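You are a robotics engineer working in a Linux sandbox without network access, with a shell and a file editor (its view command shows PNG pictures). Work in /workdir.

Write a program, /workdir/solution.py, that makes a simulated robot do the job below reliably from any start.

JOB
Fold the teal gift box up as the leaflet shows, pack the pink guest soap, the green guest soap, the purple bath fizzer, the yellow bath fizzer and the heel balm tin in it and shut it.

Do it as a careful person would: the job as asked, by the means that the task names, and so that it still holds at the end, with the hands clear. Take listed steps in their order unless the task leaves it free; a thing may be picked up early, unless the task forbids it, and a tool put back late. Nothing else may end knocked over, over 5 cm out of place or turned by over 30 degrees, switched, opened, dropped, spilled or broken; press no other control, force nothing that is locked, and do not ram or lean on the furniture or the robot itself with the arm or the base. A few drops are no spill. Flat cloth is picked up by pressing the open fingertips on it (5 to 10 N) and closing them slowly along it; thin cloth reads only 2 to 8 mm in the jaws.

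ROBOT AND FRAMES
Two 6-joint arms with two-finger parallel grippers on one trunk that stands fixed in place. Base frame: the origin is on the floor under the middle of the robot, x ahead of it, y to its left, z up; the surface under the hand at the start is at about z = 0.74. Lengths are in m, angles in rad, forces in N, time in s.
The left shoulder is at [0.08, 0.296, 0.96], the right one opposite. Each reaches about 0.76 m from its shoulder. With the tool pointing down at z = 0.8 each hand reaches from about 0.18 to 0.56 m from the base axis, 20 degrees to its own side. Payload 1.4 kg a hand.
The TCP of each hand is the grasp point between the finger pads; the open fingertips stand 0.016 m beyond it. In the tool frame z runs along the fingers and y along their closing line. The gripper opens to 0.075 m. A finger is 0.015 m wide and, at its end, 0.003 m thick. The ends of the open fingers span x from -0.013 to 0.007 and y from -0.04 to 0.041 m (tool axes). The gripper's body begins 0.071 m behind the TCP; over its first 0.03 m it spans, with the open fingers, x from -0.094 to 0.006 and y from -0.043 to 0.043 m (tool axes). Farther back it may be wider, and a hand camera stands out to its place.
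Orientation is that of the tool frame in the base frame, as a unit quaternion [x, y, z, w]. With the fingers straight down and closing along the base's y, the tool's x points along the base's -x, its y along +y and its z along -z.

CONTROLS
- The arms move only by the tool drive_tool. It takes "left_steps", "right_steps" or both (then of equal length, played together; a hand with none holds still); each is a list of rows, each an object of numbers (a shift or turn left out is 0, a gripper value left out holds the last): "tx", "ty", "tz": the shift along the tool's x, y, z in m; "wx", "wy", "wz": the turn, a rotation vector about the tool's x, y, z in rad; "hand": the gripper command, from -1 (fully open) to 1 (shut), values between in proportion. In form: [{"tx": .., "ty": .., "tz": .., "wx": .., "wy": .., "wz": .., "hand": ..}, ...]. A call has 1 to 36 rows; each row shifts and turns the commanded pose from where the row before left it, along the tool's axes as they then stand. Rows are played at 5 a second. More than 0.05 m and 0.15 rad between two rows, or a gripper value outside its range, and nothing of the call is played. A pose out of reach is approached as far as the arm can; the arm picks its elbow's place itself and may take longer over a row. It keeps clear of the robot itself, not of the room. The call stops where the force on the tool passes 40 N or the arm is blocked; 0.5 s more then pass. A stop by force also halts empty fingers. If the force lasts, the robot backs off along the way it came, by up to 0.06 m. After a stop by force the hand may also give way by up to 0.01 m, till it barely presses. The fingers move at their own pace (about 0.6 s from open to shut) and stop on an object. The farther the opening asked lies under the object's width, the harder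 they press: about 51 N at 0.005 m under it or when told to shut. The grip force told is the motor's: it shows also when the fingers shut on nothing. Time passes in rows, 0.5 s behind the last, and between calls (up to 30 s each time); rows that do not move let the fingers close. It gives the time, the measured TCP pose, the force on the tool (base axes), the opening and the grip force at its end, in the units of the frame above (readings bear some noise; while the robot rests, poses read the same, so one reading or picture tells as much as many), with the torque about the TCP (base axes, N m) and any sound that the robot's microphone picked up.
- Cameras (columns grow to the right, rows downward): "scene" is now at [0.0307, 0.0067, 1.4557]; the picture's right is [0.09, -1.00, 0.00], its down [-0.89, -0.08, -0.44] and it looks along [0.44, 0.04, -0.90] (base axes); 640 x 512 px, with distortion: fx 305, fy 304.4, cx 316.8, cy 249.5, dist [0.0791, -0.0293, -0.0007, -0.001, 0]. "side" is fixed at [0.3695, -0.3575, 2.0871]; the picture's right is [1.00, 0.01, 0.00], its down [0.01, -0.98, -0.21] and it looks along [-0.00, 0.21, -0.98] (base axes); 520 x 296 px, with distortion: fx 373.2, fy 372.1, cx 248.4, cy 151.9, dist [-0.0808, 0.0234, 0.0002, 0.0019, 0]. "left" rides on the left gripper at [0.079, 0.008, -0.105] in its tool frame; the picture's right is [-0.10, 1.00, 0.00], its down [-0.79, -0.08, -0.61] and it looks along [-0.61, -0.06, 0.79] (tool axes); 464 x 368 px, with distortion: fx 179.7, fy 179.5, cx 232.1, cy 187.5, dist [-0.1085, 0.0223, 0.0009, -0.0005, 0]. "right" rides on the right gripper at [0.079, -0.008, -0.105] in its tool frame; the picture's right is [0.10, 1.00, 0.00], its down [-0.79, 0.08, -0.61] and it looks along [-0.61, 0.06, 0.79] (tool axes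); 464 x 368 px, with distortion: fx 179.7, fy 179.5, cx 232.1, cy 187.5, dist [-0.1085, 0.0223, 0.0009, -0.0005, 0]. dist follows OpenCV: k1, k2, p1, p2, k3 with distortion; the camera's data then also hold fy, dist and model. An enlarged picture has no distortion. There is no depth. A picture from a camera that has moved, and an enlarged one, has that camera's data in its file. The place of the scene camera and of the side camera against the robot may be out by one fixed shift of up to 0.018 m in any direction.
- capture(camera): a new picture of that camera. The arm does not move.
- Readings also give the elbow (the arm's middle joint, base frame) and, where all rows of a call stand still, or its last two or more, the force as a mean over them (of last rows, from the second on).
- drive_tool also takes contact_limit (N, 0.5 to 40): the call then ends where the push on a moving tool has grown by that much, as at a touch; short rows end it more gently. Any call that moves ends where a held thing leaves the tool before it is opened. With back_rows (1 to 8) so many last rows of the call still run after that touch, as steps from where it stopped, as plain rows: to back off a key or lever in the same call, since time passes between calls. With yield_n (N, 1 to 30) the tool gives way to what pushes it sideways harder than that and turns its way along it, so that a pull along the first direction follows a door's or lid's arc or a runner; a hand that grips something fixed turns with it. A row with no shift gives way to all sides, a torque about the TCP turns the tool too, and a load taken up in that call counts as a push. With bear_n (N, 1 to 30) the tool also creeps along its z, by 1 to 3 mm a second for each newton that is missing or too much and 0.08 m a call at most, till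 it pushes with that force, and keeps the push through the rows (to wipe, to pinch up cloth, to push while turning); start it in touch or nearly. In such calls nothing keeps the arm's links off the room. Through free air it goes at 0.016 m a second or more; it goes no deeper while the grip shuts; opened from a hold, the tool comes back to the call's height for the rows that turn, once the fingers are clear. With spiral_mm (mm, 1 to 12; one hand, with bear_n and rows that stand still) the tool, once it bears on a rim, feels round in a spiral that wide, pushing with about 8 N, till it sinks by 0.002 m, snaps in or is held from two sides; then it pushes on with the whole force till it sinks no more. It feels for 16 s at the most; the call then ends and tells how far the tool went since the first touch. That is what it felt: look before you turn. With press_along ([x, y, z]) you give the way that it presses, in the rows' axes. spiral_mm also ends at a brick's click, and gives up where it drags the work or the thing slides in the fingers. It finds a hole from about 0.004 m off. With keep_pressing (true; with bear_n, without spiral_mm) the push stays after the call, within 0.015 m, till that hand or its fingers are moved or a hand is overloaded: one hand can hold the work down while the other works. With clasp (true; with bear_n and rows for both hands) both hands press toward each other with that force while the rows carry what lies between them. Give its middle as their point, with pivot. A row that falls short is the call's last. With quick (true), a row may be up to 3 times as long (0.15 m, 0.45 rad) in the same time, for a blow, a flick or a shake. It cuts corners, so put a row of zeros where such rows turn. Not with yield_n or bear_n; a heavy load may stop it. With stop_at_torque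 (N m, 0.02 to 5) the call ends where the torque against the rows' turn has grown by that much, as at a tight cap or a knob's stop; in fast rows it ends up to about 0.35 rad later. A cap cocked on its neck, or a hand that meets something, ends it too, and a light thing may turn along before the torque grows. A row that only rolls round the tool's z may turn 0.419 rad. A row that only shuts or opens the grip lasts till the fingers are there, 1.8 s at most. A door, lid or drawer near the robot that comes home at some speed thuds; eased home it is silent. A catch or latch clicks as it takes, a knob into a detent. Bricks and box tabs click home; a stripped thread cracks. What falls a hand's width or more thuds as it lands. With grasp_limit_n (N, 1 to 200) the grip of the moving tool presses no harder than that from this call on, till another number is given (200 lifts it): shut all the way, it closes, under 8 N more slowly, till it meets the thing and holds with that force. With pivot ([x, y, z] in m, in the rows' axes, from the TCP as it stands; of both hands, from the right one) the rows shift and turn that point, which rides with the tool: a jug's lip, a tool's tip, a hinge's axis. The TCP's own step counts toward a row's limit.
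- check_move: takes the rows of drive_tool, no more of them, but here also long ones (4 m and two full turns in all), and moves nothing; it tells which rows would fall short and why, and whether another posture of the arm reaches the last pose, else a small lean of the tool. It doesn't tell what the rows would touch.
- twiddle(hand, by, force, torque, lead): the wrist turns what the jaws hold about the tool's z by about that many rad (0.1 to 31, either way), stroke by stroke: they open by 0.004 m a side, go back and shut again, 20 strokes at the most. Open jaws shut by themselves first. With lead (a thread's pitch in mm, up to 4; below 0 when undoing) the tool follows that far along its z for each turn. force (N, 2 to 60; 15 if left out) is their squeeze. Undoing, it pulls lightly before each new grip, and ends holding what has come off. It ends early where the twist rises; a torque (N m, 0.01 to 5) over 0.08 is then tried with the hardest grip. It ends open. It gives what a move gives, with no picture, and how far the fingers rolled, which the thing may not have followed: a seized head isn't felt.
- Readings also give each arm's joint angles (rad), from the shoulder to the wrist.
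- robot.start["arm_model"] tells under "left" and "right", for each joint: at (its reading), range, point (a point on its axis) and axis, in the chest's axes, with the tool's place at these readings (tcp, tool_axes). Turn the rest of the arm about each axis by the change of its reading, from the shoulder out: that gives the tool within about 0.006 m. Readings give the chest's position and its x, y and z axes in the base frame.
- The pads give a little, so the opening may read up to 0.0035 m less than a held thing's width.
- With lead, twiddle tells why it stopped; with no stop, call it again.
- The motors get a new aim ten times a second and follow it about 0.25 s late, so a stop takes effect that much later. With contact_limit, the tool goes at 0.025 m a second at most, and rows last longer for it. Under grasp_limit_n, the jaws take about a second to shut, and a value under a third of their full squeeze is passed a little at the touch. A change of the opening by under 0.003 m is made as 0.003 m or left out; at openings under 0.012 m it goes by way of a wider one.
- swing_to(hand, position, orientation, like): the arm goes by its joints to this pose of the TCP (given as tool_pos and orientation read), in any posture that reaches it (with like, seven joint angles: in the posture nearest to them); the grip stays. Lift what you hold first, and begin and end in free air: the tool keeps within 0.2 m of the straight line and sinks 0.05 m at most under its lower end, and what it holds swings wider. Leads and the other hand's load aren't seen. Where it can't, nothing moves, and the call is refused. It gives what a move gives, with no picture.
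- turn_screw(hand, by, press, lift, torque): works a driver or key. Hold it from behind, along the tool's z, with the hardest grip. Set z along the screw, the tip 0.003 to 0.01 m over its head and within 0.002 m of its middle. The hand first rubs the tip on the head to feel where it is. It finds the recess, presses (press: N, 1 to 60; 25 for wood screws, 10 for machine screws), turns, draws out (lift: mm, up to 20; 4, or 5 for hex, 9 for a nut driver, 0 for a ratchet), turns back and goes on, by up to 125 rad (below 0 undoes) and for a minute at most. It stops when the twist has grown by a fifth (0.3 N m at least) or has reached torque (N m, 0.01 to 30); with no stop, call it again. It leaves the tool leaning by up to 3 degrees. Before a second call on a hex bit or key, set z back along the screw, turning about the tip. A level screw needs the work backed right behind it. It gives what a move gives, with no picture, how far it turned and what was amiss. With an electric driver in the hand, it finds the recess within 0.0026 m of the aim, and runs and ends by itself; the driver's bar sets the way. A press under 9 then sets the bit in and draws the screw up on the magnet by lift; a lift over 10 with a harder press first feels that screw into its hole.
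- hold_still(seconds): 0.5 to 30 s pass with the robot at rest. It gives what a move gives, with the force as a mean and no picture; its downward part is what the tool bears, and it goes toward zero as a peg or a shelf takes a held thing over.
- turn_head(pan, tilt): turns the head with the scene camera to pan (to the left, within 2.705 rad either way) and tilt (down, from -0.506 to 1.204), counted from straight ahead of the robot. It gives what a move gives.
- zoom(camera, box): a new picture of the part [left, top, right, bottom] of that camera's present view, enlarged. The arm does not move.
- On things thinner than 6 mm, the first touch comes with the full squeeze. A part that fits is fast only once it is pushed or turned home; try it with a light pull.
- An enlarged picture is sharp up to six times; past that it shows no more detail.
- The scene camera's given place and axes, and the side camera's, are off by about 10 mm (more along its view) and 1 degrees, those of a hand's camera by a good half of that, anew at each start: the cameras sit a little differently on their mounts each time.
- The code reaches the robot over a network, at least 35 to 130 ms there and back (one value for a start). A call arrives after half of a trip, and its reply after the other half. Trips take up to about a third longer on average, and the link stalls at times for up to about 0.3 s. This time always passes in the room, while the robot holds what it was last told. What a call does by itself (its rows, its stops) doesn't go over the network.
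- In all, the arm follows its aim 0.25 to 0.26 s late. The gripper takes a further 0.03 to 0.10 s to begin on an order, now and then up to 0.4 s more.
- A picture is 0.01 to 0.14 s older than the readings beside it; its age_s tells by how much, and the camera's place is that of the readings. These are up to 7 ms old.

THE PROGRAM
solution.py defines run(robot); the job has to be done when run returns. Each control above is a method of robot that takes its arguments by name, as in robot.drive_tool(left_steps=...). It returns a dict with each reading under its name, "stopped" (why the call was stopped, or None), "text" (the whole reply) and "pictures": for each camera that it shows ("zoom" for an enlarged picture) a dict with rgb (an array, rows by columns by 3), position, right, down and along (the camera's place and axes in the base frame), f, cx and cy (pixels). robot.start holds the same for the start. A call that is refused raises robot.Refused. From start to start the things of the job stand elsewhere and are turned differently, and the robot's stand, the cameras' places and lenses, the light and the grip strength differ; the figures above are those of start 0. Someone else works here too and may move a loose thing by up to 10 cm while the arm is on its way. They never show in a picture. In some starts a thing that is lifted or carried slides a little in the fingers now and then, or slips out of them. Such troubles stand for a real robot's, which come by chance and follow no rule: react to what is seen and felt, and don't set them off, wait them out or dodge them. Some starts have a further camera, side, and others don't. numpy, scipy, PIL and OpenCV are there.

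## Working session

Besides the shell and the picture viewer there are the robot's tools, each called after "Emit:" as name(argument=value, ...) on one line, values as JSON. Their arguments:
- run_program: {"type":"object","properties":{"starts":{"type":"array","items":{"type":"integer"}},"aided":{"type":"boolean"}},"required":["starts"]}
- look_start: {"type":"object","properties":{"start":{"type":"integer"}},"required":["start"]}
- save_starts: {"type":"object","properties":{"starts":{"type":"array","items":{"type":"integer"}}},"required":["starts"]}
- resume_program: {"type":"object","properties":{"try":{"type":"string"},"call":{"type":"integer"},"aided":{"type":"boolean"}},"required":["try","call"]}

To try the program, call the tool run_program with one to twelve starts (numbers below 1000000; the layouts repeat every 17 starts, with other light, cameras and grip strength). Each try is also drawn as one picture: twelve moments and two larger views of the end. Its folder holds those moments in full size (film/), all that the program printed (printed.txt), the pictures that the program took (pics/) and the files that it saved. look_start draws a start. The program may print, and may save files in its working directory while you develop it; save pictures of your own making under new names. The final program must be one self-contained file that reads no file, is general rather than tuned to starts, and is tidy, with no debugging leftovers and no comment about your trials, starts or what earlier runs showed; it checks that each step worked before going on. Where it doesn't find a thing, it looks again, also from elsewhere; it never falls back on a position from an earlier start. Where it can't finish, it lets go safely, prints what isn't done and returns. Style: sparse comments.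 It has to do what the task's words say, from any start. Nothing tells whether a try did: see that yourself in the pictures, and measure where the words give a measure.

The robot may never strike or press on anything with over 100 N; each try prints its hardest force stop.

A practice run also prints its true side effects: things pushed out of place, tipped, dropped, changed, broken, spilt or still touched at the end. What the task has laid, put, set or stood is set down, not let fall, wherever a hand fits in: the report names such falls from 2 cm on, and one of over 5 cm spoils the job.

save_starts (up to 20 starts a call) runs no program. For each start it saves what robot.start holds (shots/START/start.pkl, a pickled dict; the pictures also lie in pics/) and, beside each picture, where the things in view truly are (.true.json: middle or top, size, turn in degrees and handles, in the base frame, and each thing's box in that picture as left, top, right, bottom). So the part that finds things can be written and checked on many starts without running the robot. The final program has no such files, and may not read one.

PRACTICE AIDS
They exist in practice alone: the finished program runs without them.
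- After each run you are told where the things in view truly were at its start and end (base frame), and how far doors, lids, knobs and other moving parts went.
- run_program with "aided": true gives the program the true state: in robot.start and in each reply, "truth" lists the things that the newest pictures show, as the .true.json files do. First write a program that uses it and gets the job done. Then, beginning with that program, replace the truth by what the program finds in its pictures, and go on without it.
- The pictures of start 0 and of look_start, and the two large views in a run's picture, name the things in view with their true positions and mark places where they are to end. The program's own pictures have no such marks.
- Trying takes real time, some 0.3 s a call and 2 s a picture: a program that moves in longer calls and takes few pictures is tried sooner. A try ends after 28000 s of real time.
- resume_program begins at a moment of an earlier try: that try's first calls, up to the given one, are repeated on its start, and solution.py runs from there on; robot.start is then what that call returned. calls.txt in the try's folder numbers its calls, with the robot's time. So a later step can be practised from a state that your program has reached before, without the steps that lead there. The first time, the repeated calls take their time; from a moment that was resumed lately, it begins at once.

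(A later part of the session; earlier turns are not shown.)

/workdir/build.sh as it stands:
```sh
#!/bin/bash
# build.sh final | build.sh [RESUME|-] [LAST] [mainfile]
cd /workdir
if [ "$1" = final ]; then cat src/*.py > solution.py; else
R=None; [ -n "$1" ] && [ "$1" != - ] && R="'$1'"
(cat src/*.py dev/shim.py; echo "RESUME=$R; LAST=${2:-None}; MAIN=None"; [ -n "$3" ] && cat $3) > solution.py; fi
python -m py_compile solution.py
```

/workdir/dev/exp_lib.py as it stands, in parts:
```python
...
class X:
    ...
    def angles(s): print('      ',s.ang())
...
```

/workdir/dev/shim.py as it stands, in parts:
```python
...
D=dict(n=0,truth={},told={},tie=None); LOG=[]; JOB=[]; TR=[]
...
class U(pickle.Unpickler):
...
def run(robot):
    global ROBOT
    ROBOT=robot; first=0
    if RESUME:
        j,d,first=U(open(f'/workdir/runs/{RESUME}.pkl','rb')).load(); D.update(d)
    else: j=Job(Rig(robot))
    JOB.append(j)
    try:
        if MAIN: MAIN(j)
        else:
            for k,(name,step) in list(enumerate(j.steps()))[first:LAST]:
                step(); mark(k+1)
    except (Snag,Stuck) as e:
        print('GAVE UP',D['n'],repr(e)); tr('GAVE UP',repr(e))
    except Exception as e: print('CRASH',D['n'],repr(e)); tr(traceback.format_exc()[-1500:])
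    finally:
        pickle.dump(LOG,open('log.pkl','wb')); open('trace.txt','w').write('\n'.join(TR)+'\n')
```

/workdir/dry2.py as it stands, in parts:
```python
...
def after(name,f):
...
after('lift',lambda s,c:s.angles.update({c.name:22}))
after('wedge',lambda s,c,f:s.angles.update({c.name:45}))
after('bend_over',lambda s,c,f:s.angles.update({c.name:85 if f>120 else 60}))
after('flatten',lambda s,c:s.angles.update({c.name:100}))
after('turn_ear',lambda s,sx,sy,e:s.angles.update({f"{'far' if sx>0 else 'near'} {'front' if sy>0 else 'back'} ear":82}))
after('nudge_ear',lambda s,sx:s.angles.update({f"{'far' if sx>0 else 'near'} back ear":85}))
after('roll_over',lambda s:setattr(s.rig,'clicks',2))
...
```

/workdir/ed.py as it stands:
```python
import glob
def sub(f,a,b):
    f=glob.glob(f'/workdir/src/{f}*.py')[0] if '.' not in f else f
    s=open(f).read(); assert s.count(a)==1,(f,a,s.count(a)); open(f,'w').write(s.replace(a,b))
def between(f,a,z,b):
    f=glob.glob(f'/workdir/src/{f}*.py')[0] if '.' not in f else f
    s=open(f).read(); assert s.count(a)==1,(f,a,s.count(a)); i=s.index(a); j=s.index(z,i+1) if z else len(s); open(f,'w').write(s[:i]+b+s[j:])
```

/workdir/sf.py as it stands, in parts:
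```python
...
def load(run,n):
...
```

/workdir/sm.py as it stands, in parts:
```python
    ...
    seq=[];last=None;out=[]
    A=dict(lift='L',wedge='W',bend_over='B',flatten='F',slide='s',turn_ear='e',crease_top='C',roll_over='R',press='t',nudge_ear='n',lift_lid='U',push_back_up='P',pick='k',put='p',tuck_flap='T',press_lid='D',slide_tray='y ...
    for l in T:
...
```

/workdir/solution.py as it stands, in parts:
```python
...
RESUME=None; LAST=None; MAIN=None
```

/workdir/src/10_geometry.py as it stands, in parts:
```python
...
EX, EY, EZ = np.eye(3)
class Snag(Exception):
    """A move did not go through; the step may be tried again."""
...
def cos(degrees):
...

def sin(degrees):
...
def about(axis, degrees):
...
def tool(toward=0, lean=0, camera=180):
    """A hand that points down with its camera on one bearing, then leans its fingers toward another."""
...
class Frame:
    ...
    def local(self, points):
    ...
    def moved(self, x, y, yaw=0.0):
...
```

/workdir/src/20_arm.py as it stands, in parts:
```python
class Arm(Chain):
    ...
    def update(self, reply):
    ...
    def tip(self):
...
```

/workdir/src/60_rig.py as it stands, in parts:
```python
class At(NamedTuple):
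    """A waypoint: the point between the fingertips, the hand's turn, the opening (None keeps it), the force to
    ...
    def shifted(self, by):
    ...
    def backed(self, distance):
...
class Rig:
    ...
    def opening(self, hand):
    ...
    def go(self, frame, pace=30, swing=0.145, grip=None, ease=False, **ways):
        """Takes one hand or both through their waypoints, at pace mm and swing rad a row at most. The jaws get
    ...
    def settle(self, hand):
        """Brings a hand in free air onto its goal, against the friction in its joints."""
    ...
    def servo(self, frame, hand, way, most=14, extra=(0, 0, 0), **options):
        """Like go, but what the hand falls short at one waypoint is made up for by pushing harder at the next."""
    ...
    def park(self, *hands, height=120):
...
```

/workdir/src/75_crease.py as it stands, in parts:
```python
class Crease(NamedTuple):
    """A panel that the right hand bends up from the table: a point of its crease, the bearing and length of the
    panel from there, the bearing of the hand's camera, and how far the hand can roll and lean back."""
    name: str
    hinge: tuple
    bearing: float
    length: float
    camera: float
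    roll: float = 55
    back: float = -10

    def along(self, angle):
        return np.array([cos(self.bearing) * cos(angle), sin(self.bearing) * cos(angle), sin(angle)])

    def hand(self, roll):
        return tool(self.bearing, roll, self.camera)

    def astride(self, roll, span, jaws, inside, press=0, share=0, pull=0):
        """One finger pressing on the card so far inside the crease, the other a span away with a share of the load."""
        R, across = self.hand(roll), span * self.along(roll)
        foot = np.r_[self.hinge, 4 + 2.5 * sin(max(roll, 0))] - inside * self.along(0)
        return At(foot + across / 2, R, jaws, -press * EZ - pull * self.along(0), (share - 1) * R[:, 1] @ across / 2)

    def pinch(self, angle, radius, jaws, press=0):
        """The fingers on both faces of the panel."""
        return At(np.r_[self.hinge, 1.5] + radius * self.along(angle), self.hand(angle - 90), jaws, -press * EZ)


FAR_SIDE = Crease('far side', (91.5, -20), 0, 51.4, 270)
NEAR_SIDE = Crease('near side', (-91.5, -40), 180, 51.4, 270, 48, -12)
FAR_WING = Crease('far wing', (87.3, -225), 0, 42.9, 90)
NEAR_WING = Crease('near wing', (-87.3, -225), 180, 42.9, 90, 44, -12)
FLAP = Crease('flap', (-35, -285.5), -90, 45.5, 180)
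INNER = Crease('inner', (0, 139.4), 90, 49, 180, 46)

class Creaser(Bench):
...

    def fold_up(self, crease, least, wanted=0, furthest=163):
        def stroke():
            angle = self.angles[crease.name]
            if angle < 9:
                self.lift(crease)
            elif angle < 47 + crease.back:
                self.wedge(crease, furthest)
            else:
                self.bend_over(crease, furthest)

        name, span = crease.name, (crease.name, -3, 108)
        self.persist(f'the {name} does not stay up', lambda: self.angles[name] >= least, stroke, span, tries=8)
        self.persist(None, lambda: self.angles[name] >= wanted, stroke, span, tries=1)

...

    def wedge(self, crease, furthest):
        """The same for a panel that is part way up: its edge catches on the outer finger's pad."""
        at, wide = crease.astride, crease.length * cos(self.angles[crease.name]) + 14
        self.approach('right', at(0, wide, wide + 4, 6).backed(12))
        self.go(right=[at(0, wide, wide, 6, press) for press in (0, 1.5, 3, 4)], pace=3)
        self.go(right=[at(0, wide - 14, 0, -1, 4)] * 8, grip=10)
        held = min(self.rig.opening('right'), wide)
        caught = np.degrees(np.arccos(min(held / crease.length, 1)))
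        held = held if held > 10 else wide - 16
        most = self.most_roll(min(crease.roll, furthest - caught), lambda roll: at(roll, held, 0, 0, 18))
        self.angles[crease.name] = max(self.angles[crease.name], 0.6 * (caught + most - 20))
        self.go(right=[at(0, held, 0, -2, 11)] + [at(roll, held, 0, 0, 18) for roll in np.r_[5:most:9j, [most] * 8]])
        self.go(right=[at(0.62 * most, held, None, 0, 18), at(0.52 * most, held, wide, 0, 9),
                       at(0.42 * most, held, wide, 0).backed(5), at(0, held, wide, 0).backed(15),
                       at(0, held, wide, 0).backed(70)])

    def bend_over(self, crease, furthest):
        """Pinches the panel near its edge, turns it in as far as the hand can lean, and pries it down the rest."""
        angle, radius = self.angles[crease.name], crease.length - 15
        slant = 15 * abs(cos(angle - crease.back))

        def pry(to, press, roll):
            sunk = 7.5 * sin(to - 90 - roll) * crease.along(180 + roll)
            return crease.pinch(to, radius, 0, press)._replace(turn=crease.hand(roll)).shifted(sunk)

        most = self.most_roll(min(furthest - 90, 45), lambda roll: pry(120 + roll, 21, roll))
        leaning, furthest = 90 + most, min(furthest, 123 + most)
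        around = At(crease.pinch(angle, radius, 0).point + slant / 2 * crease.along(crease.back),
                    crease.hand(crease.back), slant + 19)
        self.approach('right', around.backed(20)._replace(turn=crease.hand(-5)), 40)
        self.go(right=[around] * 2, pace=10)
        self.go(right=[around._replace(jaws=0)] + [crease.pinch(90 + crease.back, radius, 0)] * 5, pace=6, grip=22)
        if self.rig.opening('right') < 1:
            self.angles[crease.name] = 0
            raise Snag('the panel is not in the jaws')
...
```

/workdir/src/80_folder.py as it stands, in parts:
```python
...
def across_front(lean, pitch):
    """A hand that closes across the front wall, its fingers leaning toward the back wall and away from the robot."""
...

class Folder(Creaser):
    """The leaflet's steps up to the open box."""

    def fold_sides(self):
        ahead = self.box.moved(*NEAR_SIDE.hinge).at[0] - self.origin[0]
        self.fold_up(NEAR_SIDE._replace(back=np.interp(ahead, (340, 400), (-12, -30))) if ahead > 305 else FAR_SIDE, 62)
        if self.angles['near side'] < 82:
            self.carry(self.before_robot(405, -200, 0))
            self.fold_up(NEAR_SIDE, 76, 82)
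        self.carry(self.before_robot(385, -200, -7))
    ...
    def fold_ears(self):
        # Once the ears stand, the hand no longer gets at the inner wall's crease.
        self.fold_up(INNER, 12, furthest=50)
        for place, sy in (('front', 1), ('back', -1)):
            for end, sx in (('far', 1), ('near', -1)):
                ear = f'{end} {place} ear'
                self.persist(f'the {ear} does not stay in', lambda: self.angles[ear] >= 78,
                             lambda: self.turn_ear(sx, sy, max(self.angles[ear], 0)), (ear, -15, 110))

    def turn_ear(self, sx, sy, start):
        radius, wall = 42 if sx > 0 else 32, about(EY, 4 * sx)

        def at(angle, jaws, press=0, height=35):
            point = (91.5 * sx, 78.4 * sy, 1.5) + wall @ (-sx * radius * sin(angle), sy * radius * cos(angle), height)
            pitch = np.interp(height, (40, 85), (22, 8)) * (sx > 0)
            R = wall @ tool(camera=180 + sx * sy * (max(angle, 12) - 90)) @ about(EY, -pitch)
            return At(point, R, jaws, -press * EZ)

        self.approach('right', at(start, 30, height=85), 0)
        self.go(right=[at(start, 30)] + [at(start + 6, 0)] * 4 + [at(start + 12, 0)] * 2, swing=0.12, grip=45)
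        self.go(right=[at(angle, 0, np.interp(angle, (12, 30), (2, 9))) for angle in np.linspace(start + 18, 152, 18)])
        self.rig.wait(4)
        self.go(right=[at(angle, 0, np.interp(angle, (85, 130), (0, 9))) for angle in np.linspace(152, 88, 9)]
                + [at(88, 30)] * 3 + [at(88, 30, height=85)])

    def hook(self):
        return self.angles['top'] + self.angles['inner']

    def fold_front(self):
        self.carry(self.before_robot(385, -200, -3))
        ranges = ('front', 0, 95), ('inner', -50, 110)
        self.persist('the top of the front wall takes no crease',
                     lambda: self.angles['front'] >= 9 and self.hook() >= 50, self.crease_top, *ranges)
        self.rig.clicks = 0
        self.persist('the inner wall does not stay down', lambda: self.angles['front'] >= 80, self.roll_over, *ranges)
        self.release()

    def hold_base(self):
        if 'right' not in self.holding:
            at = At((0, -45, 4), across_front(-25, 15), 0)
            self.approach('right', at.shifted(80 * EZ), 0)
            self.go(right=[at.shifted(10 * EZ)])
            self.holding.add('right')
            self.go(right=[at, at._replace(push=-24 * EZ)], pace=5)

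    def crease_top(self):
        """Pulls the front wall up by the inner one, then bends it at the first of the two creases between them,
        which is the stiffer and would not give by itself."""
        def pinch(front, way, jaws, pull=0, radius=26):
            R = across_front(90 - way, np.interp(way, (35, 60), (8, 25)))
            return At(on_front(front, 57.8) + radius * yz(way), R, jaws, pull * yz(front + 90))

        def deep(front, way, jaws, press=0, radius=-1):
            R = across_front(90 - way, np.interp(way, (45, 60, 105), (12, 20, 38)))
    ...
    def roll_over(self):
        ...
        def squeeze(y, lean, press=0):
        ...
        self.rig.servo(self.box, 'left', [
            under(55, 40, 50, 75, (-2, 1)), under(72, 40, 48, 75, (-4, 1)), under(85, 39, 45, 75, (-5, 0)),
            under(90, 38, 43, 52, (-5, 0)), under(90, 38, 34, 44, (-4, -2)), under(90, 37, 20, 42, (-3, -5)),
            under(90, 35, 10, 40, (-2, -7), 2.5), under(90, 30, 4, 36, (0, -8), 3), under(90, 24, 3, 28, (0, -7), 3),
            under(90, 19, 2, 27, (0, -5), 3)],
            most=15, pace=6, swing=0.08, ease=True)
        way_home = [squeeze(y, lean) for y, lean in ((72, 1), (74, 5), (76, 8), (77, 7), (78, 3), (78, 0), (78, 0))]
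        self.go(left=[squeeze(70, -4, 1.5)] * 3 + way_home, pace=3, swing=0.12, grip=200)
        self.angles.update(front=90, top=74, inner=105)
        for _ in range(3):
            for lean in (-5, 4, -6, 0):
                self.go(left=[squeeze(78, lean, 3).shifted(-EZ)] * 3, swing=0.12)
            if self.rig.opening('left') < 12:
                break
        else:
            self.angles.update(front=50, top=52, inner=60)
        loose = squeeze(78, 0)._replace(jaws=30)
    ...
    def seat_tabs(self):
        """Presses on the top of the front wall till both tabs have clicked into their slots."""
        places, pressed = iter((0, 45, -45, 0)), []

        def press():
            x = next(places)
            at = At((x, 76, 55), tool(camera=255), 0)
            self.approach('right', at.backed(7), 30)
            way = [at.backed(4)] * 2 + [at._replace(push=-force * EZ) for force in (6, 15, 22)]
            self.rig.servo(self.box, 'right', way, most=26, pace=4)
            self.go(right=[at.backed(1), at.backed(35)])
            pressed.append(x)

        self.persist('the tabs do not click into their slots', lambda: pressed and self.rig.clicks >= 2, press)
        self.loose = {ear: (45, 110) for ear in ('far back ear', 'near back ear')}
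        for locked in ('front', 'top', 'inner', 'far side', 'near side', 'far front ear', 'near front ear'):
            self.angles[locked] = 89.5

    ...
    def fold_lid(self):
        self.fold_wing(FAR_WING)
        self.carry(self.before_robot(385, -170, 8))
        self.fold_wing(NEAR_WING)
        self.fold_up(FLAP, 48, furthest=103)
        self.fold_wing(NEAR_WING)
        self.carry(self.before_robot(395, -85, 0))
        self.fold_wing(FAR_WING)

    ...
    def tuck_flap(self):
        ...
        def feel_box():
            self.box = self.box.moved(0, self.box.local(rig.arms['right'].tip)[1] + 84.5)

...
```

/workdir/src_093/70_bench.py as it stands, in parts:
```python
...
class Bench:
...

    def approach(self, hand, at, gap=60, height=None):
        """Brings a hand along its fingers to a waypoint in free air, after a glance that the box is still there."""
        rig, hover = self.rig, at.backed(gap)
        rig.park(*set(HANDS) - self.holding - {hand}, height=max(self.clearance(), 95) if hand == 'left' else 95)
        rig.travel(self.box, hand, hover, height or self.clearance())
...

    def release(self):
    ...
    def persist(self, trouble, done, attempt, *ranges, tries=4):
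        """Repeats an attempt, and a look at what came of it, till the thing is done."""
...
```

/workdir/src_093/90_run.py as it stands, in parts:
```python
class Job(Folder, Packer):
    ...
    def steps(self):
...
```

```bash
cd /workdir; cat > e_.py <<'E'
from ed import *
sub('75','''the bearing of the hand's camera, and how far the hand can roll and lean back."""''','''the bearing of the hand's camera, how far it may be bent, and how far the hand can roll and
    lean back."""''')
sub('75','''    roll: float = 55
''','''    furthest: float = 163
    roll: float = 55
''')
sub('75',"51.4, 270, 48, -12)","51.4, 270, 155, 48, -12)")
sub('75',"42.9, 90, 44, -12)","42.9, 90, 163, 44, -12)")
sub('75',"45.5, 180)","45.5, 180, 103)")
sub('75',"49, 180, 46)","49, 180, 50, 46)")
sub('75',"wanted=0, furthest=163):","wanted=0):")
sub('75',"self.wedge(crease, furthest)","self.wedge(crease)")
sub('75',"self.bend_over(crease, furthest)","self.bend_over(crease)")
sub('75',"def wedge(self, crease, furthest)","def wedge(self, crease)")
sub('75',"def bend_over(self, crease, furthest)","def bend_over(self, crease)")
sub('75',"min(crease.roll, furthest - caught)","min(crease.roll, crease.furthest - caught)")
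sub('75',"min(furthest - 90, 45)","min(crease.furthest - 90, 45)")
sub('75',"min(furthest, 123 + most)","min(crease.furthest, 123 + most)")
sub('80',"INNER, 12, furthest=50)","INNER, 12)")
sub('80',"FLAP, 48, furthest=103)","FLAP, 48)")
between('80','''        for place, sy in (('front', 1), ('back', -1)):''','''        self.go(right=[at(angle, 0, np.interp(angle, (12, 30)''','''        for place, sy in (('front', 1), ('back', -1)):
            for side in (FAR_SIDE, NEAR_SIDE):
                ear = side.name.replace('side', place + ' ear')
                self.persist(f'the {ear} does not stay in', lambda: self.angles[ear] >= 78,
                             lambda: self.turn_ear(side, ear, sy), (ear, -25, 110))

    def turn_ear(self, side, ear, sy):
        if sy > 0 and self.angles[ear] < 10:
            self.fold_up(side, 74)
        sx, start, lean = cos(side.bearing), self.angles[ear] - 3, 90 - self.angles[side.name]
        radius = 42 if sx > 0 else 32

        def at(angle, jaws, press=0, height=35, lean=4):
            wall = about(EY, lean * sx)
            point = (91.5 * sx, 78.4 * sy, 1.5) + wall @ (-sx * radius * sin(angle), sy * radius * cos(angle), height)
            pitch = np.interp(height, (40, 85), (22, 8)) * (sx > 0)
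            R = wall @ tool(camera=180 + sx * sy * (max(angle, 12) - 90)) @ about(EY, -pitch)
            return At(point, R, jaws, -press * EZ)

        self.approach('right', at(start, 44, height=85, lean=lean), 0)
        self.go(right=[at(start, 44, lean=lean)] + [at(start + 9, 0)] * 6 + [at(start + 15, 0)] * 2,
                swing=0.12, grip=45)
        if self.rig.opening('right') < 1:
            raise Snag('the ear is not in the jaws')
''')
sub('80',"np.linspace(start + 18, 152, 18)","np.linspace(start + 21, 152, 18)")
between('80','''        self.angles.update(front=90, top=74, inner=105)''','''        self.loose = {ear''','''        if self.tip('left')[2] > 35:
            self.go(left=[squeeze(78, 0)._replace(jaws=18)] * 5 + [squeeze(78, 0)] * 4)
        for lean in (-5, 4, -6, 0) * 3:
            if self.rig.opening('left') > 10:
                self.go(left=[squeeze(78, lean, 3).shifted(-EZ)] * 3, swing=0.12)
        self.angles.update(front=50, top=45, inner=65)
        if not 6 < self.rig.opening('left') < 12:
            raise Snag('the inner wall is not home')
        self.lock_front(squeeze(78, 0, 3))

    def lock_front(self, held):
        """The right hand presses the tabs into their slots while the left one keeps the wall shut."""
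        self.go(left=[held] * 2, grip=15)
        self.holding = {'left'}
        at = At((68, 76, 55), tool(145, 20, 110), 0)
        beside = at.backed(35).shifted(-150 * EY)
        self.go(right=[ON_BASE, ON_BASE.shifted(85 * EZ), beside._replace(turn=ON_BASE.turn), beside])
        self.box = self.box.moved(0, self.tip('left')[1] - 78.5)
        self.go(right=[at.backed(35), at.backed(9)])
        self.rig.settle('right')
        self.bear_on(at)
        self.angles.update(front=89, top=89, inner=90)
        free = At(held.point, held.turn, 30)
        self.go(left=[free] * 4)
        self.go(right=[at.backed(1), at.backed(35), beside])
        self.go(left=[free.shifted(75 * EZ)])
        self.holding = set()
        self.rig.park('left')

    def bear_on(self, at):
        way = [at.backed(4)] * 2 + [at._replace(push=-force * EZ) for force in (6, 15, 22)]
        self.rig.servo(self.box, 'right', way, most=26, pace=4)

    def seat_tabs(self):
        """Presses on the top of the front wall till both tabs have clicked into their slots."""
        places = iter((0, 45, -45, 0))

        def press():
            at = At((next(places), 76, 55), tool(camera=255), 0)
            self.approach('right', at.backed(7), 30)
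            self.bear_on(at)
            self.go(right=[at.backed(1), at.backed(35)])

        self.persist('the tabs do not click into their slots', lambda: self.rig.clicks >= 2, press)
''')
between('80','''            at = At((0, -45, 4), across_front(-25, 15), 0)''','''    def crease_top''','''            self.approach('right', ON_BASE.shifted(80 * EZ), 0)
            self.go(right=[ON_BASE.shifted(10 * EZ)])
            self.holding.add('right')
            self.go(right=[ON_BASE, ON_BASE._replace(push=-24 * EZ)], pace=5)

''')
sub('80','''class Folder(Creaser):
    """The leaflet's steps up to the open box."""''','''ON_BASE = At((0, -45, 4), across_front(-25, 15), 0)


class Folder(Creaser):
    """The leaflet's steps."""''')
sub('80','''self.roll_over, *ranges)
        self.release()
''','''self.roll_over, *ranges)
''')
sub('80',"self.box.local(rig.arms['right'].tip)[1]","self.tip('right')[1]")
sub('70','''    def approach(self''','''    def tip(self, hand):
        return self.box.local(self.rig.arms[hand].tip)

    def approach(self''')
sub('dry2.py',"after('wedge',lambda s,c,f:","after('wedge',lambda s,c:")
sub('dry2.py',"lambda s,c,f:s.angles.update({c.name:85 if f>120","lambda s,c:s.angles.update({c.name:85 if c.furthest>120")
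between('dry2.py',"after('turn_ear'","after('nudge_ear'","after('turn_ear',lambda s,sd,e,sy:s.angles.update({e:82}))\n")
sub('sm.py',"press='t'","press='t',lock_front='K'")
E
python e_.py; ./build.sh; python dry2.py 0 1 2>&1 | tail; sed -n '/def roll_over/,/def lock_front/p' src/80_folder.py
```

```text
bend_over:ns45>39 bend_over:nw45>37 0 392,179,0 724s 
lift:ns48>46 wedge:ns48>44 bend_over:ns45>37 bend_over:nw45>37 1 517,20,2 758s 
    def roll_over(self):
        """The outer finger raises the front wall, and the inner one rolls the inner wall down and draws it home."""
        def under(front, radius, lean, jaws, push=(0, 0), gap=1.5):
            return At(on_front(front, radius) + gap * yz(front - 90) - jaws / 2 * yz(-lean),
                      across_front(lean, np.interp(lean, (30, 55), (25, 8))), jaws, (0, *push))

        def squeeze(y, lean, press=0):
            return At((-10, y, 17), across_front(lean, 28), 0, -press * EZ)

        self.hold_base()
        front = np.clip(self.angles['front'], 17, 70)
        self.approach('left', under(70, 125, 25, 75), 0)
        self.go(left=[under(front + 10, 85, 45, 75), under(front, 62, 52, 75, gap=10)])
        self.go(left=[under(front, 40, 52, 75, gap=min(front - 11, 10))], pace=10)
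        self.rig.servo(self.box, 'left', [
            under(55, 40, 50, 75, (-2, 1)), under(72, 40, 48, 75, (-4, 1)), under(85, 39, 45, 75, (-5, 0)),
            under(90, 38, 43, 52, (-5, 0)), under(90, 38, 34, 44, (-4, -2)), under(90, 37, 20, 42, (-3, -5)),
            under(90, 35, 10, 40, (-2, -7), 2.5), under(90, 30, 4, 36, (0, -8), 3), under(90, 24, 3, 28, (0, -7), 3),
            under(90, 19, 2, 27, (0, -5), 3)],
            most=15, pace=6, swing=0.08, ease=True)
        way_home = [squeeze(y, lean) for y, lean in ((72, 1), (74, 5), (76, 8), (77, 7), (78, 3), (78, 0), (78, 0))]
        self.go(left=[squeeze(70, -4, 1.5)] * 3 + way_home, pace=3, swing=0.12, grip=200)
        if self.tip('left')[2] > 35:
            self.go(left=[squeeze(78, 0)._replace(jaws=18)] * 5 + [squeeze(78, 0)] * 4)
        for lean in (-5, 4, -6, 0) * 3:
            if self.rig.opening('left') > 10:
                self.go(left=[squeeze(78, lean, 3).shifted(-EZ)] * 3, swing=0.12)
        self.angles.update(front=50, top=45, inner=65)
        if not 6 < self.rig.opening('left') < 12:
            raise Snag('the inner wall is not home')
        self.lock_front(squeeze(78, 0, 3))

    def lock_front(self, held):
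```

```bash
cd /workdir; grep -h " turn_ear  r" runs/094_start3*/trace.txt | grep -o "w=[0-9.]*/[0-9]*" | awk -F'[=/]' '$2<10{print $2}' | sort -n | uniq -c; python - <<'E'
from ed import *
sub('dev/shim.py',"j,d,first=U(open(f'/workdir/runs/{RESUME}.pkl','rb')).load(); D.update(d)","j,d,first=min((U(open(f'/workdir/runs/{r}.pkl','rb')).load() for r in RESUME.split(',')),key=lambda m:abs(m[0].rig.reply['t']-robot.start['t'])); D.update(d)")
E
./build.sh 094_start26/mark_213,094_start18/mark_232,094_start23/mark_191 6; grep -h MARK runs/094_start{26,18,23}/trace.txt
```

```text
      8 1.9
     30 2.1
      2 2.2
MARK 1 62 t 81.6
MARK 2 63 t 82.7
MARK 3 170 t 292.7
MARK 4 213 t 395.2
MARK 1 62 t 82.7
MARK 2 69 t 102.1
MARK 3 187 t 319.3
MARK 4 232 t 426.2
MARK 1 62 t 81.7
MARK 2 63 t 82.8
MARK 3 191 t 334.4
```

Emit:
resume_program(try="094_start26", call=213, aided=true)

```text
start 26: the program ran to its end; ended at 489 s after 51 calls; force stops 0; side effects: none; picture: runs/095_start26/film.png
truly, at the start (base frame, m): teal gift box middle [0.463, -0.099, 0.741], turned -150.0 degrees; pink guest soap middle [0.41, 0.27, 0.753], turned -87.0 degrees; teal gift box inside top [0.464, -0.1, 0.743], turned -150.0 degrees; green guest soap middle [0.492, 0.188, 0.753], turned -87.0 degrees; purple bath fizzer middle [0.41, 0.188, 0.753], turned -90.0 degrees; yellow bath fizzer middle [0.492, 0.27, 0.753], turned -90.0 degrees; heel balm tin middle [0.572, 0.23, 0.753], turned -90.0 degrees; teal gift box right front ear middle [0.308, -0.064, 0.741], turned to -0.0 degrees (shut 90.0, open 0.0); teal gift box inner wall middle [0.381, 0.044, 0.741], turned to -0.0 degrees (shut 90.0, open 0.0); teal gift box wall top middle [0.395, 0.019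, 0.741], turned to -0.0 degrees (shut 90.0, open 0.0); teal gift box front wall middle [0.409, -0.006, 0.741], turned to -0.0 degrees (shut 90.0, open 0.0); teal gift box right side middle [0.361, -0.157, 0.741], turned to 0.0 degrees (shut 90.0, open 0.0); soap tray middle [0.49, 0.23, 0.745], turned -90.0 degrees; teal gift box left front ear middle [0.511, 0.053, 0.741], turned to -0.0 degrees (shut 90.0, open 0.0); teal gift box right back ear middle [0.415, -0.25, 0.741], turned to 0.0 degrees (shut 90.0, open 0.0); teal gift box left side middle [0.564, -0.04, 0.741], turned to 0.0 degrees (shut 90.0, open 0.0)
truly, at the end (base frame, m): teal gift box middle [0.382, -0.196, 0.742], turned -179.0 degrees; pink guest soap middle [0.41, 0.27, 0.753], turned -87.0 degrees; teal gift box inside top [0.382, -0.198, 0.743], turned -179.0 degrees; green guest soap middle [0.492, 0.188, 0.753], turned -87.0 degrees; purple bath fizzer middle [0.41, 0.188, 0.753], turned -90.0 degrees; yellow bath fizzer middle [0.492, 0.27, 0.753], turned -90.0 degrees; heel balm tin middle [0.572, 0.23, 0.753], turned -90.0 degrees; teal gift box left back ear middle [0.446, -0.275, 0.767], turned to 87.3 degrees (shut 90.0, open 0.0); teal gift box left side middle [0.474, -0.195, 0.767], turned to 89.3 degrees (shut 90.0, open 0.0); teal gift box back wall middle [0.383, -0.303, 0.742], turned to -0.1 degrees (shut 90.0, open 0.0); teal gift box right back ear middle [0.32, -0.276, 0.767], turned to 86.3 degrees (shut 90.0, open 0.0); teal gift box left lid wing middle [0.491, -0.407, 0.742], turned to 0.2 degrees (shut 90.0, open 0.0); teal gift box left front ear middle [0.444, -0.117, 0.767], turned to 89.6 degrees (shut 90.0, open 0.0); teal gift box lid middle [0.384, -0.405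, 0.741], turned to 0.1 degrees (shut 90.0, open 0.0); teal gift box wall top middle [0.381, -0.117, 0.792], turned to 91.1 degrees (shut 90.0, open 0.0); teal gift box inner wall middle [0.381, -0.121, 0.767], turned to 88.1 degrees (shut 90.0, open 0.0)
truly, parts that move: teal gift box right front ear turns from 90 (shut) to 0 (open) degrees: -0 at the start, -2.7 to 149.8 on the way, 89.6 at the end; teal gift box inner wall turns from 90 (shut) to 0 (open) degrees: -0 at the start, -0 to 106.4 on the way, 88.1 at the end; teal gift box wall top turns from 90 (shut) to 0 (open) degrees: -0 at the start, -0.4 to 91.1 on the way, 91.1 at the end; teal gift box front wall turns from 90 (shut) to 0 (open) degrees: -0 at the start, -0.2 to 91.7 on the way, 89.4 at the end; teal gift box right side turns from 90 (shut) to 0 (open) degrees: 0 at the start, 0 to 136.5 on the way, 89.3 at the end; teal gift box left front ear turns from 90 (shut) to 0 (open) degrees: -0 at the start, -10.2 to 150.2 on the way, 89.6 at the end; teal gift box right back ear turns from 90 (shut) to 0 (open) degrees: 0 at the start, -2.8 to 149.3 on the way, 86.3 at the end; teal gift box left side turns from 90 (shut) to 0 (open) degrees: 0 at the start, 0 to 141 on the way, 89.3 at the end
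5@263 6@264
```

Emit:
resume_program(try="094_start18", call=232, aided=true)

```text
start 18: the program ran to its end; ended at 598 s after 103 calls; force stops 3, the hardest at 46 N; side effects: gift tray was pushed out of place; picture: runs/096_start18/film.png
truly, at the start (base frame, m): teal gift box middle [0.427, -0.32, 0.741], turned 178.0 degrees; pink guest soap middle [0.6, -0.019, 0.753], turned 95.0 degrees; teal gift box inside top [0.427, -0.322, 0.743], turned 178.0 degrees; green guest soap middle [0.516, 0.061, 0.753], turned 95.0 degrees; purple bath fizzer middle [0.598, 0.063, 0.753], turned 92.0 degrees; yellow bath fizzer middle [0.518, -0.021, 0.753], turned 92.0 degrees; heel balm tin middle [0.437, 0.017, 0.753], turned 92.0 degrees; teal gift box right front ear middle [0.315, -0.208, 0.741], turned to -0.0 degrees (shut 90.0, open 0.0); teal gift box right side middle [0.31, -0.315, 0.741], turned to 0.0 degrees (shut 90.0, open 0.0); teal gift box wall top middle [0.433, -0.184, 0.741], turned to -0.0 degrees (shut 90.0, open 0.0); teal gift box front wall middle [0.432, -0.213, 0.741], turned to -0.0 degrees (shut 90.0, open 0.0); teal gift box inner wall middle [0.434, -0.156, 0.741], turned to -0.0 degrees (shut 90.0, open 0.0); teal gift box right back ear middle [0.306, -0.422, 0.741], turned to 0.0 degrees (shut 90.0, open 0.0); teal gift box left front ear middle [0.548, -0.218, 0.741], turned to -0.0 degrees (shut 90.0, open 0.0); teal gift box back wall middle [0.423, -0.427, 0.741], turned to -0.0 degrees (shut 90.0, open 0.0); teal gift box left side middle [0.544, -0.325, 0.741], turned to 0.0 degrees (shut 90.0, open 0.0)
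truly, at the end (base frame, m): teal gift box middle [0.348, -0.095, 0.742], turned 177.0 degrees; pink guest soap middle [0.524, 0.053, 0.753], turned 93.0 degrees; teal gift box inside top [0.347, -0.097, 0.743], turned 177.0 degrees; green guest soap middle [0.443, 0.135, 0.753], turned 93.0 degrees; purple bath fizzer middle [0.525, 0.134, 0.753], turned 90.0 degrees; yellow bath fizzer middle [0.442, 0.053, 0.753], turned 90.0 degrees; heel balm tin middle [0.362, 0.093, 0.753], turned 90.0 degrees; teal gift box inner wall middle [0.352, -0.007, 0.795], turned to 67.1 degrees (shut 90.0, open 0.0); teal gift box wall top middle [0.353, 0.018, 0.785], turned to 45.4 degrees (shut 90.0, open 0.0); teal gift box front wall middle [0.352, 0.002, 0.762], turned to 51.7 degrees (shut 90.0, open 0.0); teal gift box left front ear middle [0.416, -0.018, 0.77], turned to 86.8 degrees (shut 90.0, open 0.0); teal gift box right front ear middle [0.285, -0.013, 0.771], turned to 88.6 degrees (shut 90.0, open 0.0); teal gift box left side middle [0.441, -0.1, 0.767], turned to 84.6 degrees (shut 90.0, open 0.0); teal gift box right side middle [0.252, -0.091, 0.767], turned to 81.8 degrees (shut 90.0, open 0.0); soap tray middle [0.445, 0.092, 0.745], turned 90.0 degrees; teal gift box left back ear middle [0.409, -0.179, 0.77], turned to 84.8 degrees (shut 90.0, open 0.0)
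truly, parts that move: teal gift box right front ear turns from 90 (shut) to 0 (open) degrees: -0 at the start, -1.2 to 149.3 on the way, 88.6 at the end; teal gift box right side turns from 90 (shut) to 0 (open) degrees: 0 at the start, 0 to 134.7 on the way, 81.8 at the end; teal gift box wall top turns from 90 (shut) to 0 (open) degrees: -0 at the start, -0.3 to 92.6 on the way, 45.4 at the end; teal gift box front wall turns from 90 (shut) to 0 (open) degrees: -0 at the start, -0.1 to 92.8 on the way, 51.7 at the end; teal gift box inner wall turns from 90 (shut) to 0 (open) degrees: -0 at the start, -0.1 to 123.6 on the way, 67.1 at the end; teal gift box right back ear turns from 90 (shut) to 0 (open) degrees: 0 at the start, -1.2 to 148.8 on the way, 85.6 at the end; teal gift box left front ear turns from 90 (shut) to 0 (open) degrees: -0 at the start, -14.5 to 149.8 on the way, 86.8 at the end; teal gift box back wall turns from 90 (shut) to 0 (open) degrees: -0 at the start, -1 to 1.8 on the way, 0 at the end
5@283 GAVE UP 335 Stuck('the tabs do not click into their slots')
```

Emit:
resume_program(try="094_start23", call=191, aided=true)

```text
start 23: the program ran to its end; ended at 535 s after 95 calls; force stops 1, the hardest at 40 N; side effects: none; picture: runs/097_start23/film.png
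truly, at the start (base frame, m): teal gift box middle [0.485, -0.113, 0.741], turned -159.0 degrees; pink guest soap middle [0.41, 0.22, 0.753], turned -87.0 degrees; teal gift box inside top [0.486, -0.114, 0.743], turned -159.0 degrees; green guest soap middle [0.492, 0.138, 0.753], turned -87.0 degrees; purple bath fizzer middle [0.41, 0.138, 0.753], turned -90.0 degrees; yellow bath fizzer middle [0.492, 0.22, 0.753], turned -90.0 degrees; heel balm tin middle [0.572, 0.18, 0.753], turned -90.0 degrees; teal gift box right front ear middle [0.337, -0.055, 0.741], turned to -0.0 degrees (shut 90.0, open 0.0); soap tray middle [0.49, 0.18, 0.745], turned -90.0 degrees; teal gift box right side middle [0.376, -0.155, 0.741], turned to 0.0 degrees (shut 90.0, open 0.0); teal gift box inner wall middle [0.425, 0.04, 0.741], turned to -0.0 degrees (shut 90.0, open 0.0); teal gift box wall top middle [0.436, 0.014, 0.741], turned to -0.0 degrees (shut 90.0, open 0.0); teal gift box front wall middle [0.446, -0.013, 0.741], turned to -0.0 degrees (shut 90.0, open 0.0); teal gift box right back ear middle [0.415, -0.255, 0.741], turned to 0.0 degrees (shut 90.0, open 0.0); teal gift box left front ear middle [0.555, 0.03, 0.741], turned to -0.0 degrees (shut 90.0, open 0.0); teal gift box back wall middle [0.524, -0.213, 0.741], turned to -0.0 degrees (shut 90.0, open 0.0)
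truly, at the end (base frame, m): teal gift box middle [0.389, -0.186, 0.742], turned 177.0 degrees; pink guest soap middle [0.41, 0.221, 0.753], turned -87.0 degrees; teal gift box inside top [0.389, -0.188, 0.743], turned 177.0 degrees; green guest soap middle [0.493, 0.139, 0.753], turned -87.0 degrees; purple bath fizzer middle [0.411, 0.139, 0.753], turned -90.0 degrees; yellow bath fizzer middle [0.492, 0.221, 0.753], turned -90.0 degrees; heel balm tin middle [0.572, 0.182, 0.753], turned -90.0 degrees; teal gift box left back ear middle [0.447, -0.27, 0.767], turned to 85.6 degrees (shut 90.0, open 0.0); teal gift box left side middle [0.48, -0.192, 0.767], turned to 89.4 degrees (shut 90.0, open 0.0); teal gift box back wall middle [0.382, -0.294, 0.742], turned to -0.1 degrees (shut 90.0, open 0.0); teal gift box right back ear middle [0.321, -0.263, 0.767], turned to 86.2 degrees (shut 90.0, open 0.0); teal gift box left lid wing middle [0.483, -0.405, 0.742], turned to 0.0 degrees (shut 90.0, open 0.0); teal gift box lid middle [0.376, -0.395, 0.741], turned to 0.1 degrees (shut 90.0, open 0.0); teal gift box left front ear middle [0.456, -0.112, 0.767], turned to 89.6 degrees (shut 90.0, open 0.0); teal gift box wall top middle [0.393, -0.108, 0.792], turned to 91.8 degrees (shut 90.0, open 0.0); teal gift box inner wall middle [0.393, -0.112, 0.767], turned to 87.4 degrees (shut 90.0, open 0.0)
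truly, parts that move: teal gift box right front ear turns from 90 (shut) to 0 (open) degrees: -0 at the start, -4.6 to 150 on the way, 89.6 at the end; teal gift box right side turns from 90 (shut) to 0 (open) degrees: 0 at the start, 0 to 137.9 on the way, 89.4 at the end; teal gift box inner wall turns from 90 (shut) to 0 (open) degrees: -0 at the start, -0 to 108.1 on the way, 87.4 at the end; teal gift box wall top turns from 90 (shut) to 0 (open) degrees: -0 at the start, -0.3 to 100.2 on the way, 91.8 at the end; teal gift box front wall turns from 90 (shut) to 0 (open) degrees: -0 at the start, -0.1 to 91.4 on the way, 89.4 at the end; teal gift box right back ear turns from 90 (shut) to 0 (open) degrees: 0 at the start, -4.8 to 149 on the way, 86.2 at the end; teal gift box left front ear turns from 90 (shut) to 0 (open) degrees: -0 at the start, -25.4 to 150.5 on the way, 89.6 at the end; teal gift box back wall turns from 90 (shut) to 0 (open) degrees: -0 at the start, -0.3 to 0.1 on the way, -0.1 at the end
4@234 5@285 6@286
```

```bash
cd /workdir; for r in 095_start26 096_start18; do echo == $r; grep -E "crease_top  l|roll_over  l|lock_front  |bear_on|fit" runs/$r/trace.txt | sed 's/stops so far.*//' | cut -c1-150; done; python sm.py 097
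```

```text
== 095_start26
#222 crease_top  l -8,160,20 e=2,0,2 F=0,1,1 w=2.2/34 inner=33 top=6 
#223 crease_top  l -5,150,51 e=5,1,2 F=1,-1,-1 w=2.2/34 [382,-196,0 t0] front=30 inner=20 top=0 
#224 crease_top  l -10,124,29 e=0,-3,7 F=-1,3,4 w=3.2/32 front=33 inner=5 top=11 
#225 crease_top  l -10,133,11 e=-0,1,3 F=1,3,8 w=3.2/34 front=2 inner=20 nfe=89 top=90 
#227 crease_top  l -9,117,46 e=1,10,1 F=0,5,1 w=2.6/31 front=46 inner=10 nfe=87 top=62 
#229 crease_top  l -9,109,105 e=1,3,-4 F=-2,6,-1 w=29.6/0 front=19 inner=19 top=50 
   fit 377,-208,0 moved[ 0.4 -0.7  0.1] err[ 1.2 -3.2  0.3] mis=0.000 d=0.3 ns80 fs83? inner25/19 ffe86? nfe83/87 fbe89? nbe89/86 front14/19
#234 roll_over  l -10,121,39 e=-0,-0,-1 F=-0,-1,3 w=75.0/0  
#235 roll_over  l -10,99,40 e=0,0,3 F=-3,2,-0 w=75.0/0  
#236 roll_over  l -9,86,54 e=1,4,-8 F=2,2,-5 w=75.0/0 front=42 
#237 roll_over  l -9,77,59 e=1,6,-8 F=-2,8,-3 w=75.0/0 front=60 
#238 roll_over  l -9,62,62 e=1,2,-5 F=-2,8,-3 w=75.0/0 front=88 ffe=92 nfe=94 
#239 roll_over  l -9,67,56 e=1,3,-1 F=6,4,-2 w=52.2/2 [382,-197,0 t0] front=92 ffe=102 nfe=100 top=48 
#240 roll_over  l -10,68,51 e=0,3,-1 F=-2,13,5 w=44.0/2 inner=35 
#241 roll_over  l -10,66,52 e=0,2,7 F=-0,7,6 w=41.4/4 inner=41 ffe=100 top=51 
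#242 roll_over  l -9,65,54 e=1,0,14 F=-2,9,10 w=40.6/0 inner=44 ns=83 
#243 roll_over  l -10,64,52 e=0,-2,19 F=-3,6,16 w=37.3/6 inner=61 ffe=98 nfe=98 top=44 
#244 roll_over  l -12,71,8 e=-2,0,-18 F=0,3,9 w=27.8/0 front=89 inner=68 ffe=90 nfe=90 ns=89 top=90 
#245 roll_over  l -11,76,9 e=-1,4,-12 F=1,-0,-0 w=25.8/2 [382,-195,0 t0] inner=75 top=86 stopped in row 3 (left hand): the held thing left the tool; t
#246 roll_over  l -12,73,9 e=-2,2,-12 F=0,2,4 w=25.9/4 r -1,-46,6 e=-1,-2,2 F=-2,1,31 w=0.0/41 [382,-196,0 t0]  
#247 roll_over  l -12,82,9 e=-2,4,-8 F=-0,3,-2 w=8.3/55 front=90 inner=106 top=74 
#248 lock_front  l -12,81,8 e=-2,3,-9 F=0,0,1 w=9.0/19  
#249 lock_front  r 74,-81,82 e=-4,-0,-6 F=-7,1,-1 w=0.0/42 fs=88 
#250 lock_front  r 65,68,52 e=-6,-7,-12 F=6,0,-0 w=0.0/42  
#252 lock_front  r 71,75,63 e=1,1,-0 F=-4,-1,0 w=0.0/42  
#253 bear_on  r 70,76,61 e=1,0,2 F=3,0,-1 w=0.0/42  
#254 bear_on  r 70,76,60 e=1,1,1 F=-7,-1,1 w=0.0/42  
#255 bear_on  r 71,76,60 e=3,-0,5 F=3,-0,9 w=0.0/42  
#256 bear_on  r 72,76,61 e=4,0,6 F=1,-1,19 w=0.0/42  
#257 bear_on  r 71,76,61 e=3,-0,6 F=1,-1,27 w=0.0/42 inner=105 top=76 
#258 lock_front  l -11,79,10 e=-1,1,-7 F=-0,1,-0 w=29.9/0 inner=88 top=91 heard: click, click
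#259 lock_front  r 79,-80,89 e=1,1,1 F=6,-1,-1 w=0.0/42 [382,-196,1 t0]  
#260 lock_front  l -10,76,87 e=-0,-2,-5 F=-1,5,-1 w=29.9/0  
#261 lock_front  l -73,555,195 e=1,-1,-5 F=0,-1,-0 w=29.9/0  
   fit 376,-206,1 moved[-0.3 -0.9  0.4] err[ 0.8 -1.1 -0.4] mis=0.000 d=0.3 ns89 fs89 inner22/88? ffe86/90 nfe88? fbe88 nbe87 front90
== 096_start18
#242 crease_top  l -10,158,21 e=0,-1,3 F=-0,1,1 w=2.2/34 inner=33 top=6 
#243 crease_top  l -8,148,50 e=2,-1,1 F=2,-1,0 w=2.2/33 front=28 inner=22 top=1 
#244 crease_top  l -11,124,30 e=-1,-3,8 F=-2,2,3 w=3.1/32 front=32 inner=7 top=11 
#245 crease_top  l -11,131,12 e=-1,-1,4 F=-1,2,10 w=3.3/33 front=-0 inner=21 nfe=94 top=92 
#247 crease_top  l -11,117,45 e=-1,9,1 F=1,1,0 w=2.6/30 front=44 inner=10 nfe=86 top=65 
#249 crease_top  l -8,110,104 e=2,4,-5 F=-1,0,-1 w=29.7/0 front=18 inner=19 top=52 
   fit 397,-216,-5 moved[ 0.4 -0.9 -0.3] err[-0.2 -0.2 -0.1] mis=0.000 d=0.3 ns77 fs84? inner24/19 ffe87? nfe86? fbe84? nbe87 front14/18
#254 roll_over  l -12,122,39 e=-2,1,-1 F=-0,1,1 w=75.0/0  
#255 roll_over  l -12,100,38 e=-2,1,1 F=0,1,0 w=75.0/0  
#256 roll_over  l -11,84,54 e=-1,3,-8 F=5,-0,-5 w=75.0/0 front=40 
#257 roll_over  l -11,78,55 e=-1,8,-12 F=-1,6,-5 w=75.0/0 front=50 
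#258 roll_over  l -11,62,63 e=-1,2,-4 F=3,4,-4 w=75.0/0 front=84 ffe=89 nfe=94 top=50 
#259 roll_over  l -12,65,59 e=-2,1,1 F=0,6,-2 w=52.6/3 [371,-210,-5 t0] front=92 ffe=106 nfe=104 top=47 
#260 roll_over  l -12,65,54 e=-2,0,2 F=-0,6,6 w=44.7/2 inner=28 ffe=118 nfe=108 ns=81 top=50 
#261 roll_over  l -11,63,58 e=-1,-1,12 F=-3,8,7 w=41.8/0 inner=33 ffe=114 
#262 roll_over  l -10,61,58 e=0,-3,19 F=-1,6,13 w=41.6/0 inner=39 ffe=112 ns=83 
#263 roll_over  l -10,60,58 e=0,-6,25 F=-6,9,21 w=39.2/16 inner=52 top=43 
#264 roll_over  l -9,63,58 e=1,-8,32 F=-4,4,23 w=32.6/25 inner=67 ffe=108 nfe=105 top=34 
#265 roll_over  l -8,65,57 e=2,-6,36 F=-10,13,23 w=31.9/22  
#266 roll_over  l -8,79,51 e=2,1,34 F=-4,5,8 w=7.7/54 inner=124 ffe=90 nfe=90 ns=87 top=50 
#267 roll_over  l -6,78,39 e=4,-0,22 F=-3,3,6 w=8.1/53 [371,-211,-5 t0] inner=120 top=60 
#268 lock_front  l -6,77,39 e=4,-1,22 F=-3,7,9 w=8.6/19  
#269 lock_front  r 77,-80,89 e=-1,1,1 F=-1,1,0 w=0.0/42 fs=88 
#270 lock_front  r 71,73,64 e=1,-1,1 F=-0,-0,2 w=0.0/41  
#271 bear_on  r 68,74,61 e=-1,-1,2 F=0,0,-0 w=0.0/41  
#272 bear_on  r 69,74,60 e=-0,-1,1 F=1,0,0 w=0.0/40  
#273 bear_on  r 70,74,58 e=2,-2,3 F=-1,0,7 w=0.0/41  
#274 bear_on  r 72,74,58 e=4,-2,3 F=4,-1,17 w=0.0/41  
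#275 bear_on  r 71,74,57 e=3,-2,2 F=3,0,23 w=0.0/41 inner=116 top=63 
#276 lock_front  l -6,77,24 e=4,-1,7 F=-1,2,1 w=29.7/1 front=90 inner=70 ns=89 top=90 
#277 lock_front  r 79,-83,90 e=1,-2,2 F=-5,2,0 w=0.0/41 [371,-205,-5 t0] front=88 inner=84 top=69 
#278 lock_front  l -8,80,85 e=2,2,-7 F=-1,2,-2 w=29.7/1 [369,-196,-6 t10] back=2 top=64 
#279 lock_front  l -146,556,199 e=-1,-0,-1 F=-0,-1,-0 w=29.7/0 [348,-95,-3 t0] back=0 fs=85 
   fit 372,-101,-2 moved[-34.1 113.4   2.6] err[-1.1  1.1  0.4] mis=0.000 d=0.3 ns82/88 fs84 inner90/84? ffe87? nfe86/89? fbe84 nbe85 front89?
   fit 372,-101,-2 moved[-34.4 113.1   2.6] err[-1.4  0.8  0.5] mis=0.000 d=0.3 ns82/88 fs84 inner102/67? ffe87? nfe86? fbe86 nbe87 front90/52?
   fit 370,-103,-3 moved[-2.  -2.2 -0.5] err[-3.4 -1.3 -0.1] mis=0.026 d=0.5 ns82 fs80/85 inner110/67 ffe90/87? nfe47/85 fbe87 nbe108/86 front94/52
   fit 372,-101,-2 moved[-0.  -0.   0.1] err[-1.4  0.8  0.6] mis=0.000 d=0.3 ns82 fs84 inner89/67? ffe17/87? nfe46/85 fbe85 nbe85 front50
#293 bear_on  r -0,77,65 e=-0,1,6 F=0,1,2 w=0.0/42  
#294 bear_on  r 0,76,64 e=0,-0,5 F=1,1,3 w=0.0/42  
#295 bear_on  r -1,69,56 e=-1,-7,1 F=-1,-3,9 w=0.0/42 front=61 inner=72 ffe=93 fs=90 nfe=98 ns=90 top=48 
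#296 bear_on  r -1,70,56 e=-1,-6,1 F=1,1,20 w=0.0/42  
#297 bear_on  r -1,71,56 e=-1,-5,1 F=-2,-2,25 w=0.0/42  
   fit 372,-100,-2 moved[-0.1  1.1  0.2] err[-1.5  1.9  0.7] mis=0.000 d=0.5 ns82 fs84 inner89/67? ffe17/87? nfe45/88 fbe85 nbe85 front51
#305 bear_on  r 45,76,64 e=0,0,5 F=-0,-1,3 w=0.0/41  
#306 bear_on  r 46,76,64 e=1,0,5 F=1,1,4 w=0.0/42  
#307 bear_on  r 45,73,58 e=0,-3,3 F=-0,-2,7 w=0.0/42 front=56 inner=73 ffe=91 fs=88 nfe=95 ns=87 
#308 bear_on  r 45,74,57 e=-0,-2,2 F=3,2,20 w=0.0/42 front=57 inner=77 fs=90 ns=90 
#309 bear_on  r 45,72,56 e=0,-4,1 F=1,1,25 w=0.0/42 ffe=92 top=43 
   fit 372,-101,-2 moved[ 0.  -0.9 -0.3] err[-1.5  1.   0.5] mis=0.000 d=0.4 ns80 fs85 inner87/68? ffe24/87? nfe50/88 fbe79/85? nbe85 front50
#317 bear_on  r -44,77,65 e=1,1,6 F=-1,-1,2 w=0.0/42  
#318 bear_on  r -44,77,65 e=1,1,6 F=-0,-1,4 w=0.0/42  
#319 bear_on  r -44,70,56 e=1,-6,1 F=0,-4,11 w=0.0/41 [347,-95,-3 t0] front=59 inner=74 ffe=90 fs=90 nfe=100 ns=90 top=47 
#320 bear_on  r -44,70,57 e=1,-6,2 F=1,2,21 w=0.0/42  
#321 bear_on  r -44,71,57 e=1,-5,2 F=0,-1,26 w=0.0/42  
   fit 372,-101,-2 moved[-0.3  0.6  0.2] err[-0.8  1.6  0.7] mis=0.000 d=0.6 ns81 fs84 inner91/67 ffe21/87? nfe49/89 fbe84 nbe85 front51
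#329 bear_on  r -0,77,64 e=-0,1,5 F=-0,1,1 w=0.0/42  
#330 bear_on  r 0,76,64 e=0,0,5 F=-4,-5,3 w=0.0/42  
#331 bear_on  r -1,70,59 e=-1,-6,4 F=1,0,7 w=0.0/42 front=60 inner=71 ffe=94 fs=87 nfe=102 ns=87 
#332 bear_on  r -1,72,56 e=-1,-4,1 F=0,-1,20 w=0.0/42 fs=90 ns=90 
#333 bear_on  r -1,71,56 e=-1,-5,1 F=2,1,26 w=0.0/42  
   fit 372,-101,-2 moved[-0.1 -0.1  0. ] err[-1.9  1.5  0.7] mis=0.000 d=0.5 ns81 fs84 inner91/67 ffe21/87? nfe47/89 fbe84 nbe85 front51
097_start23 Leeee|CRKK|| flapmax 0 lid [] {'back': '-', 'lid': '-'} ['nbe87', 'front90']
```

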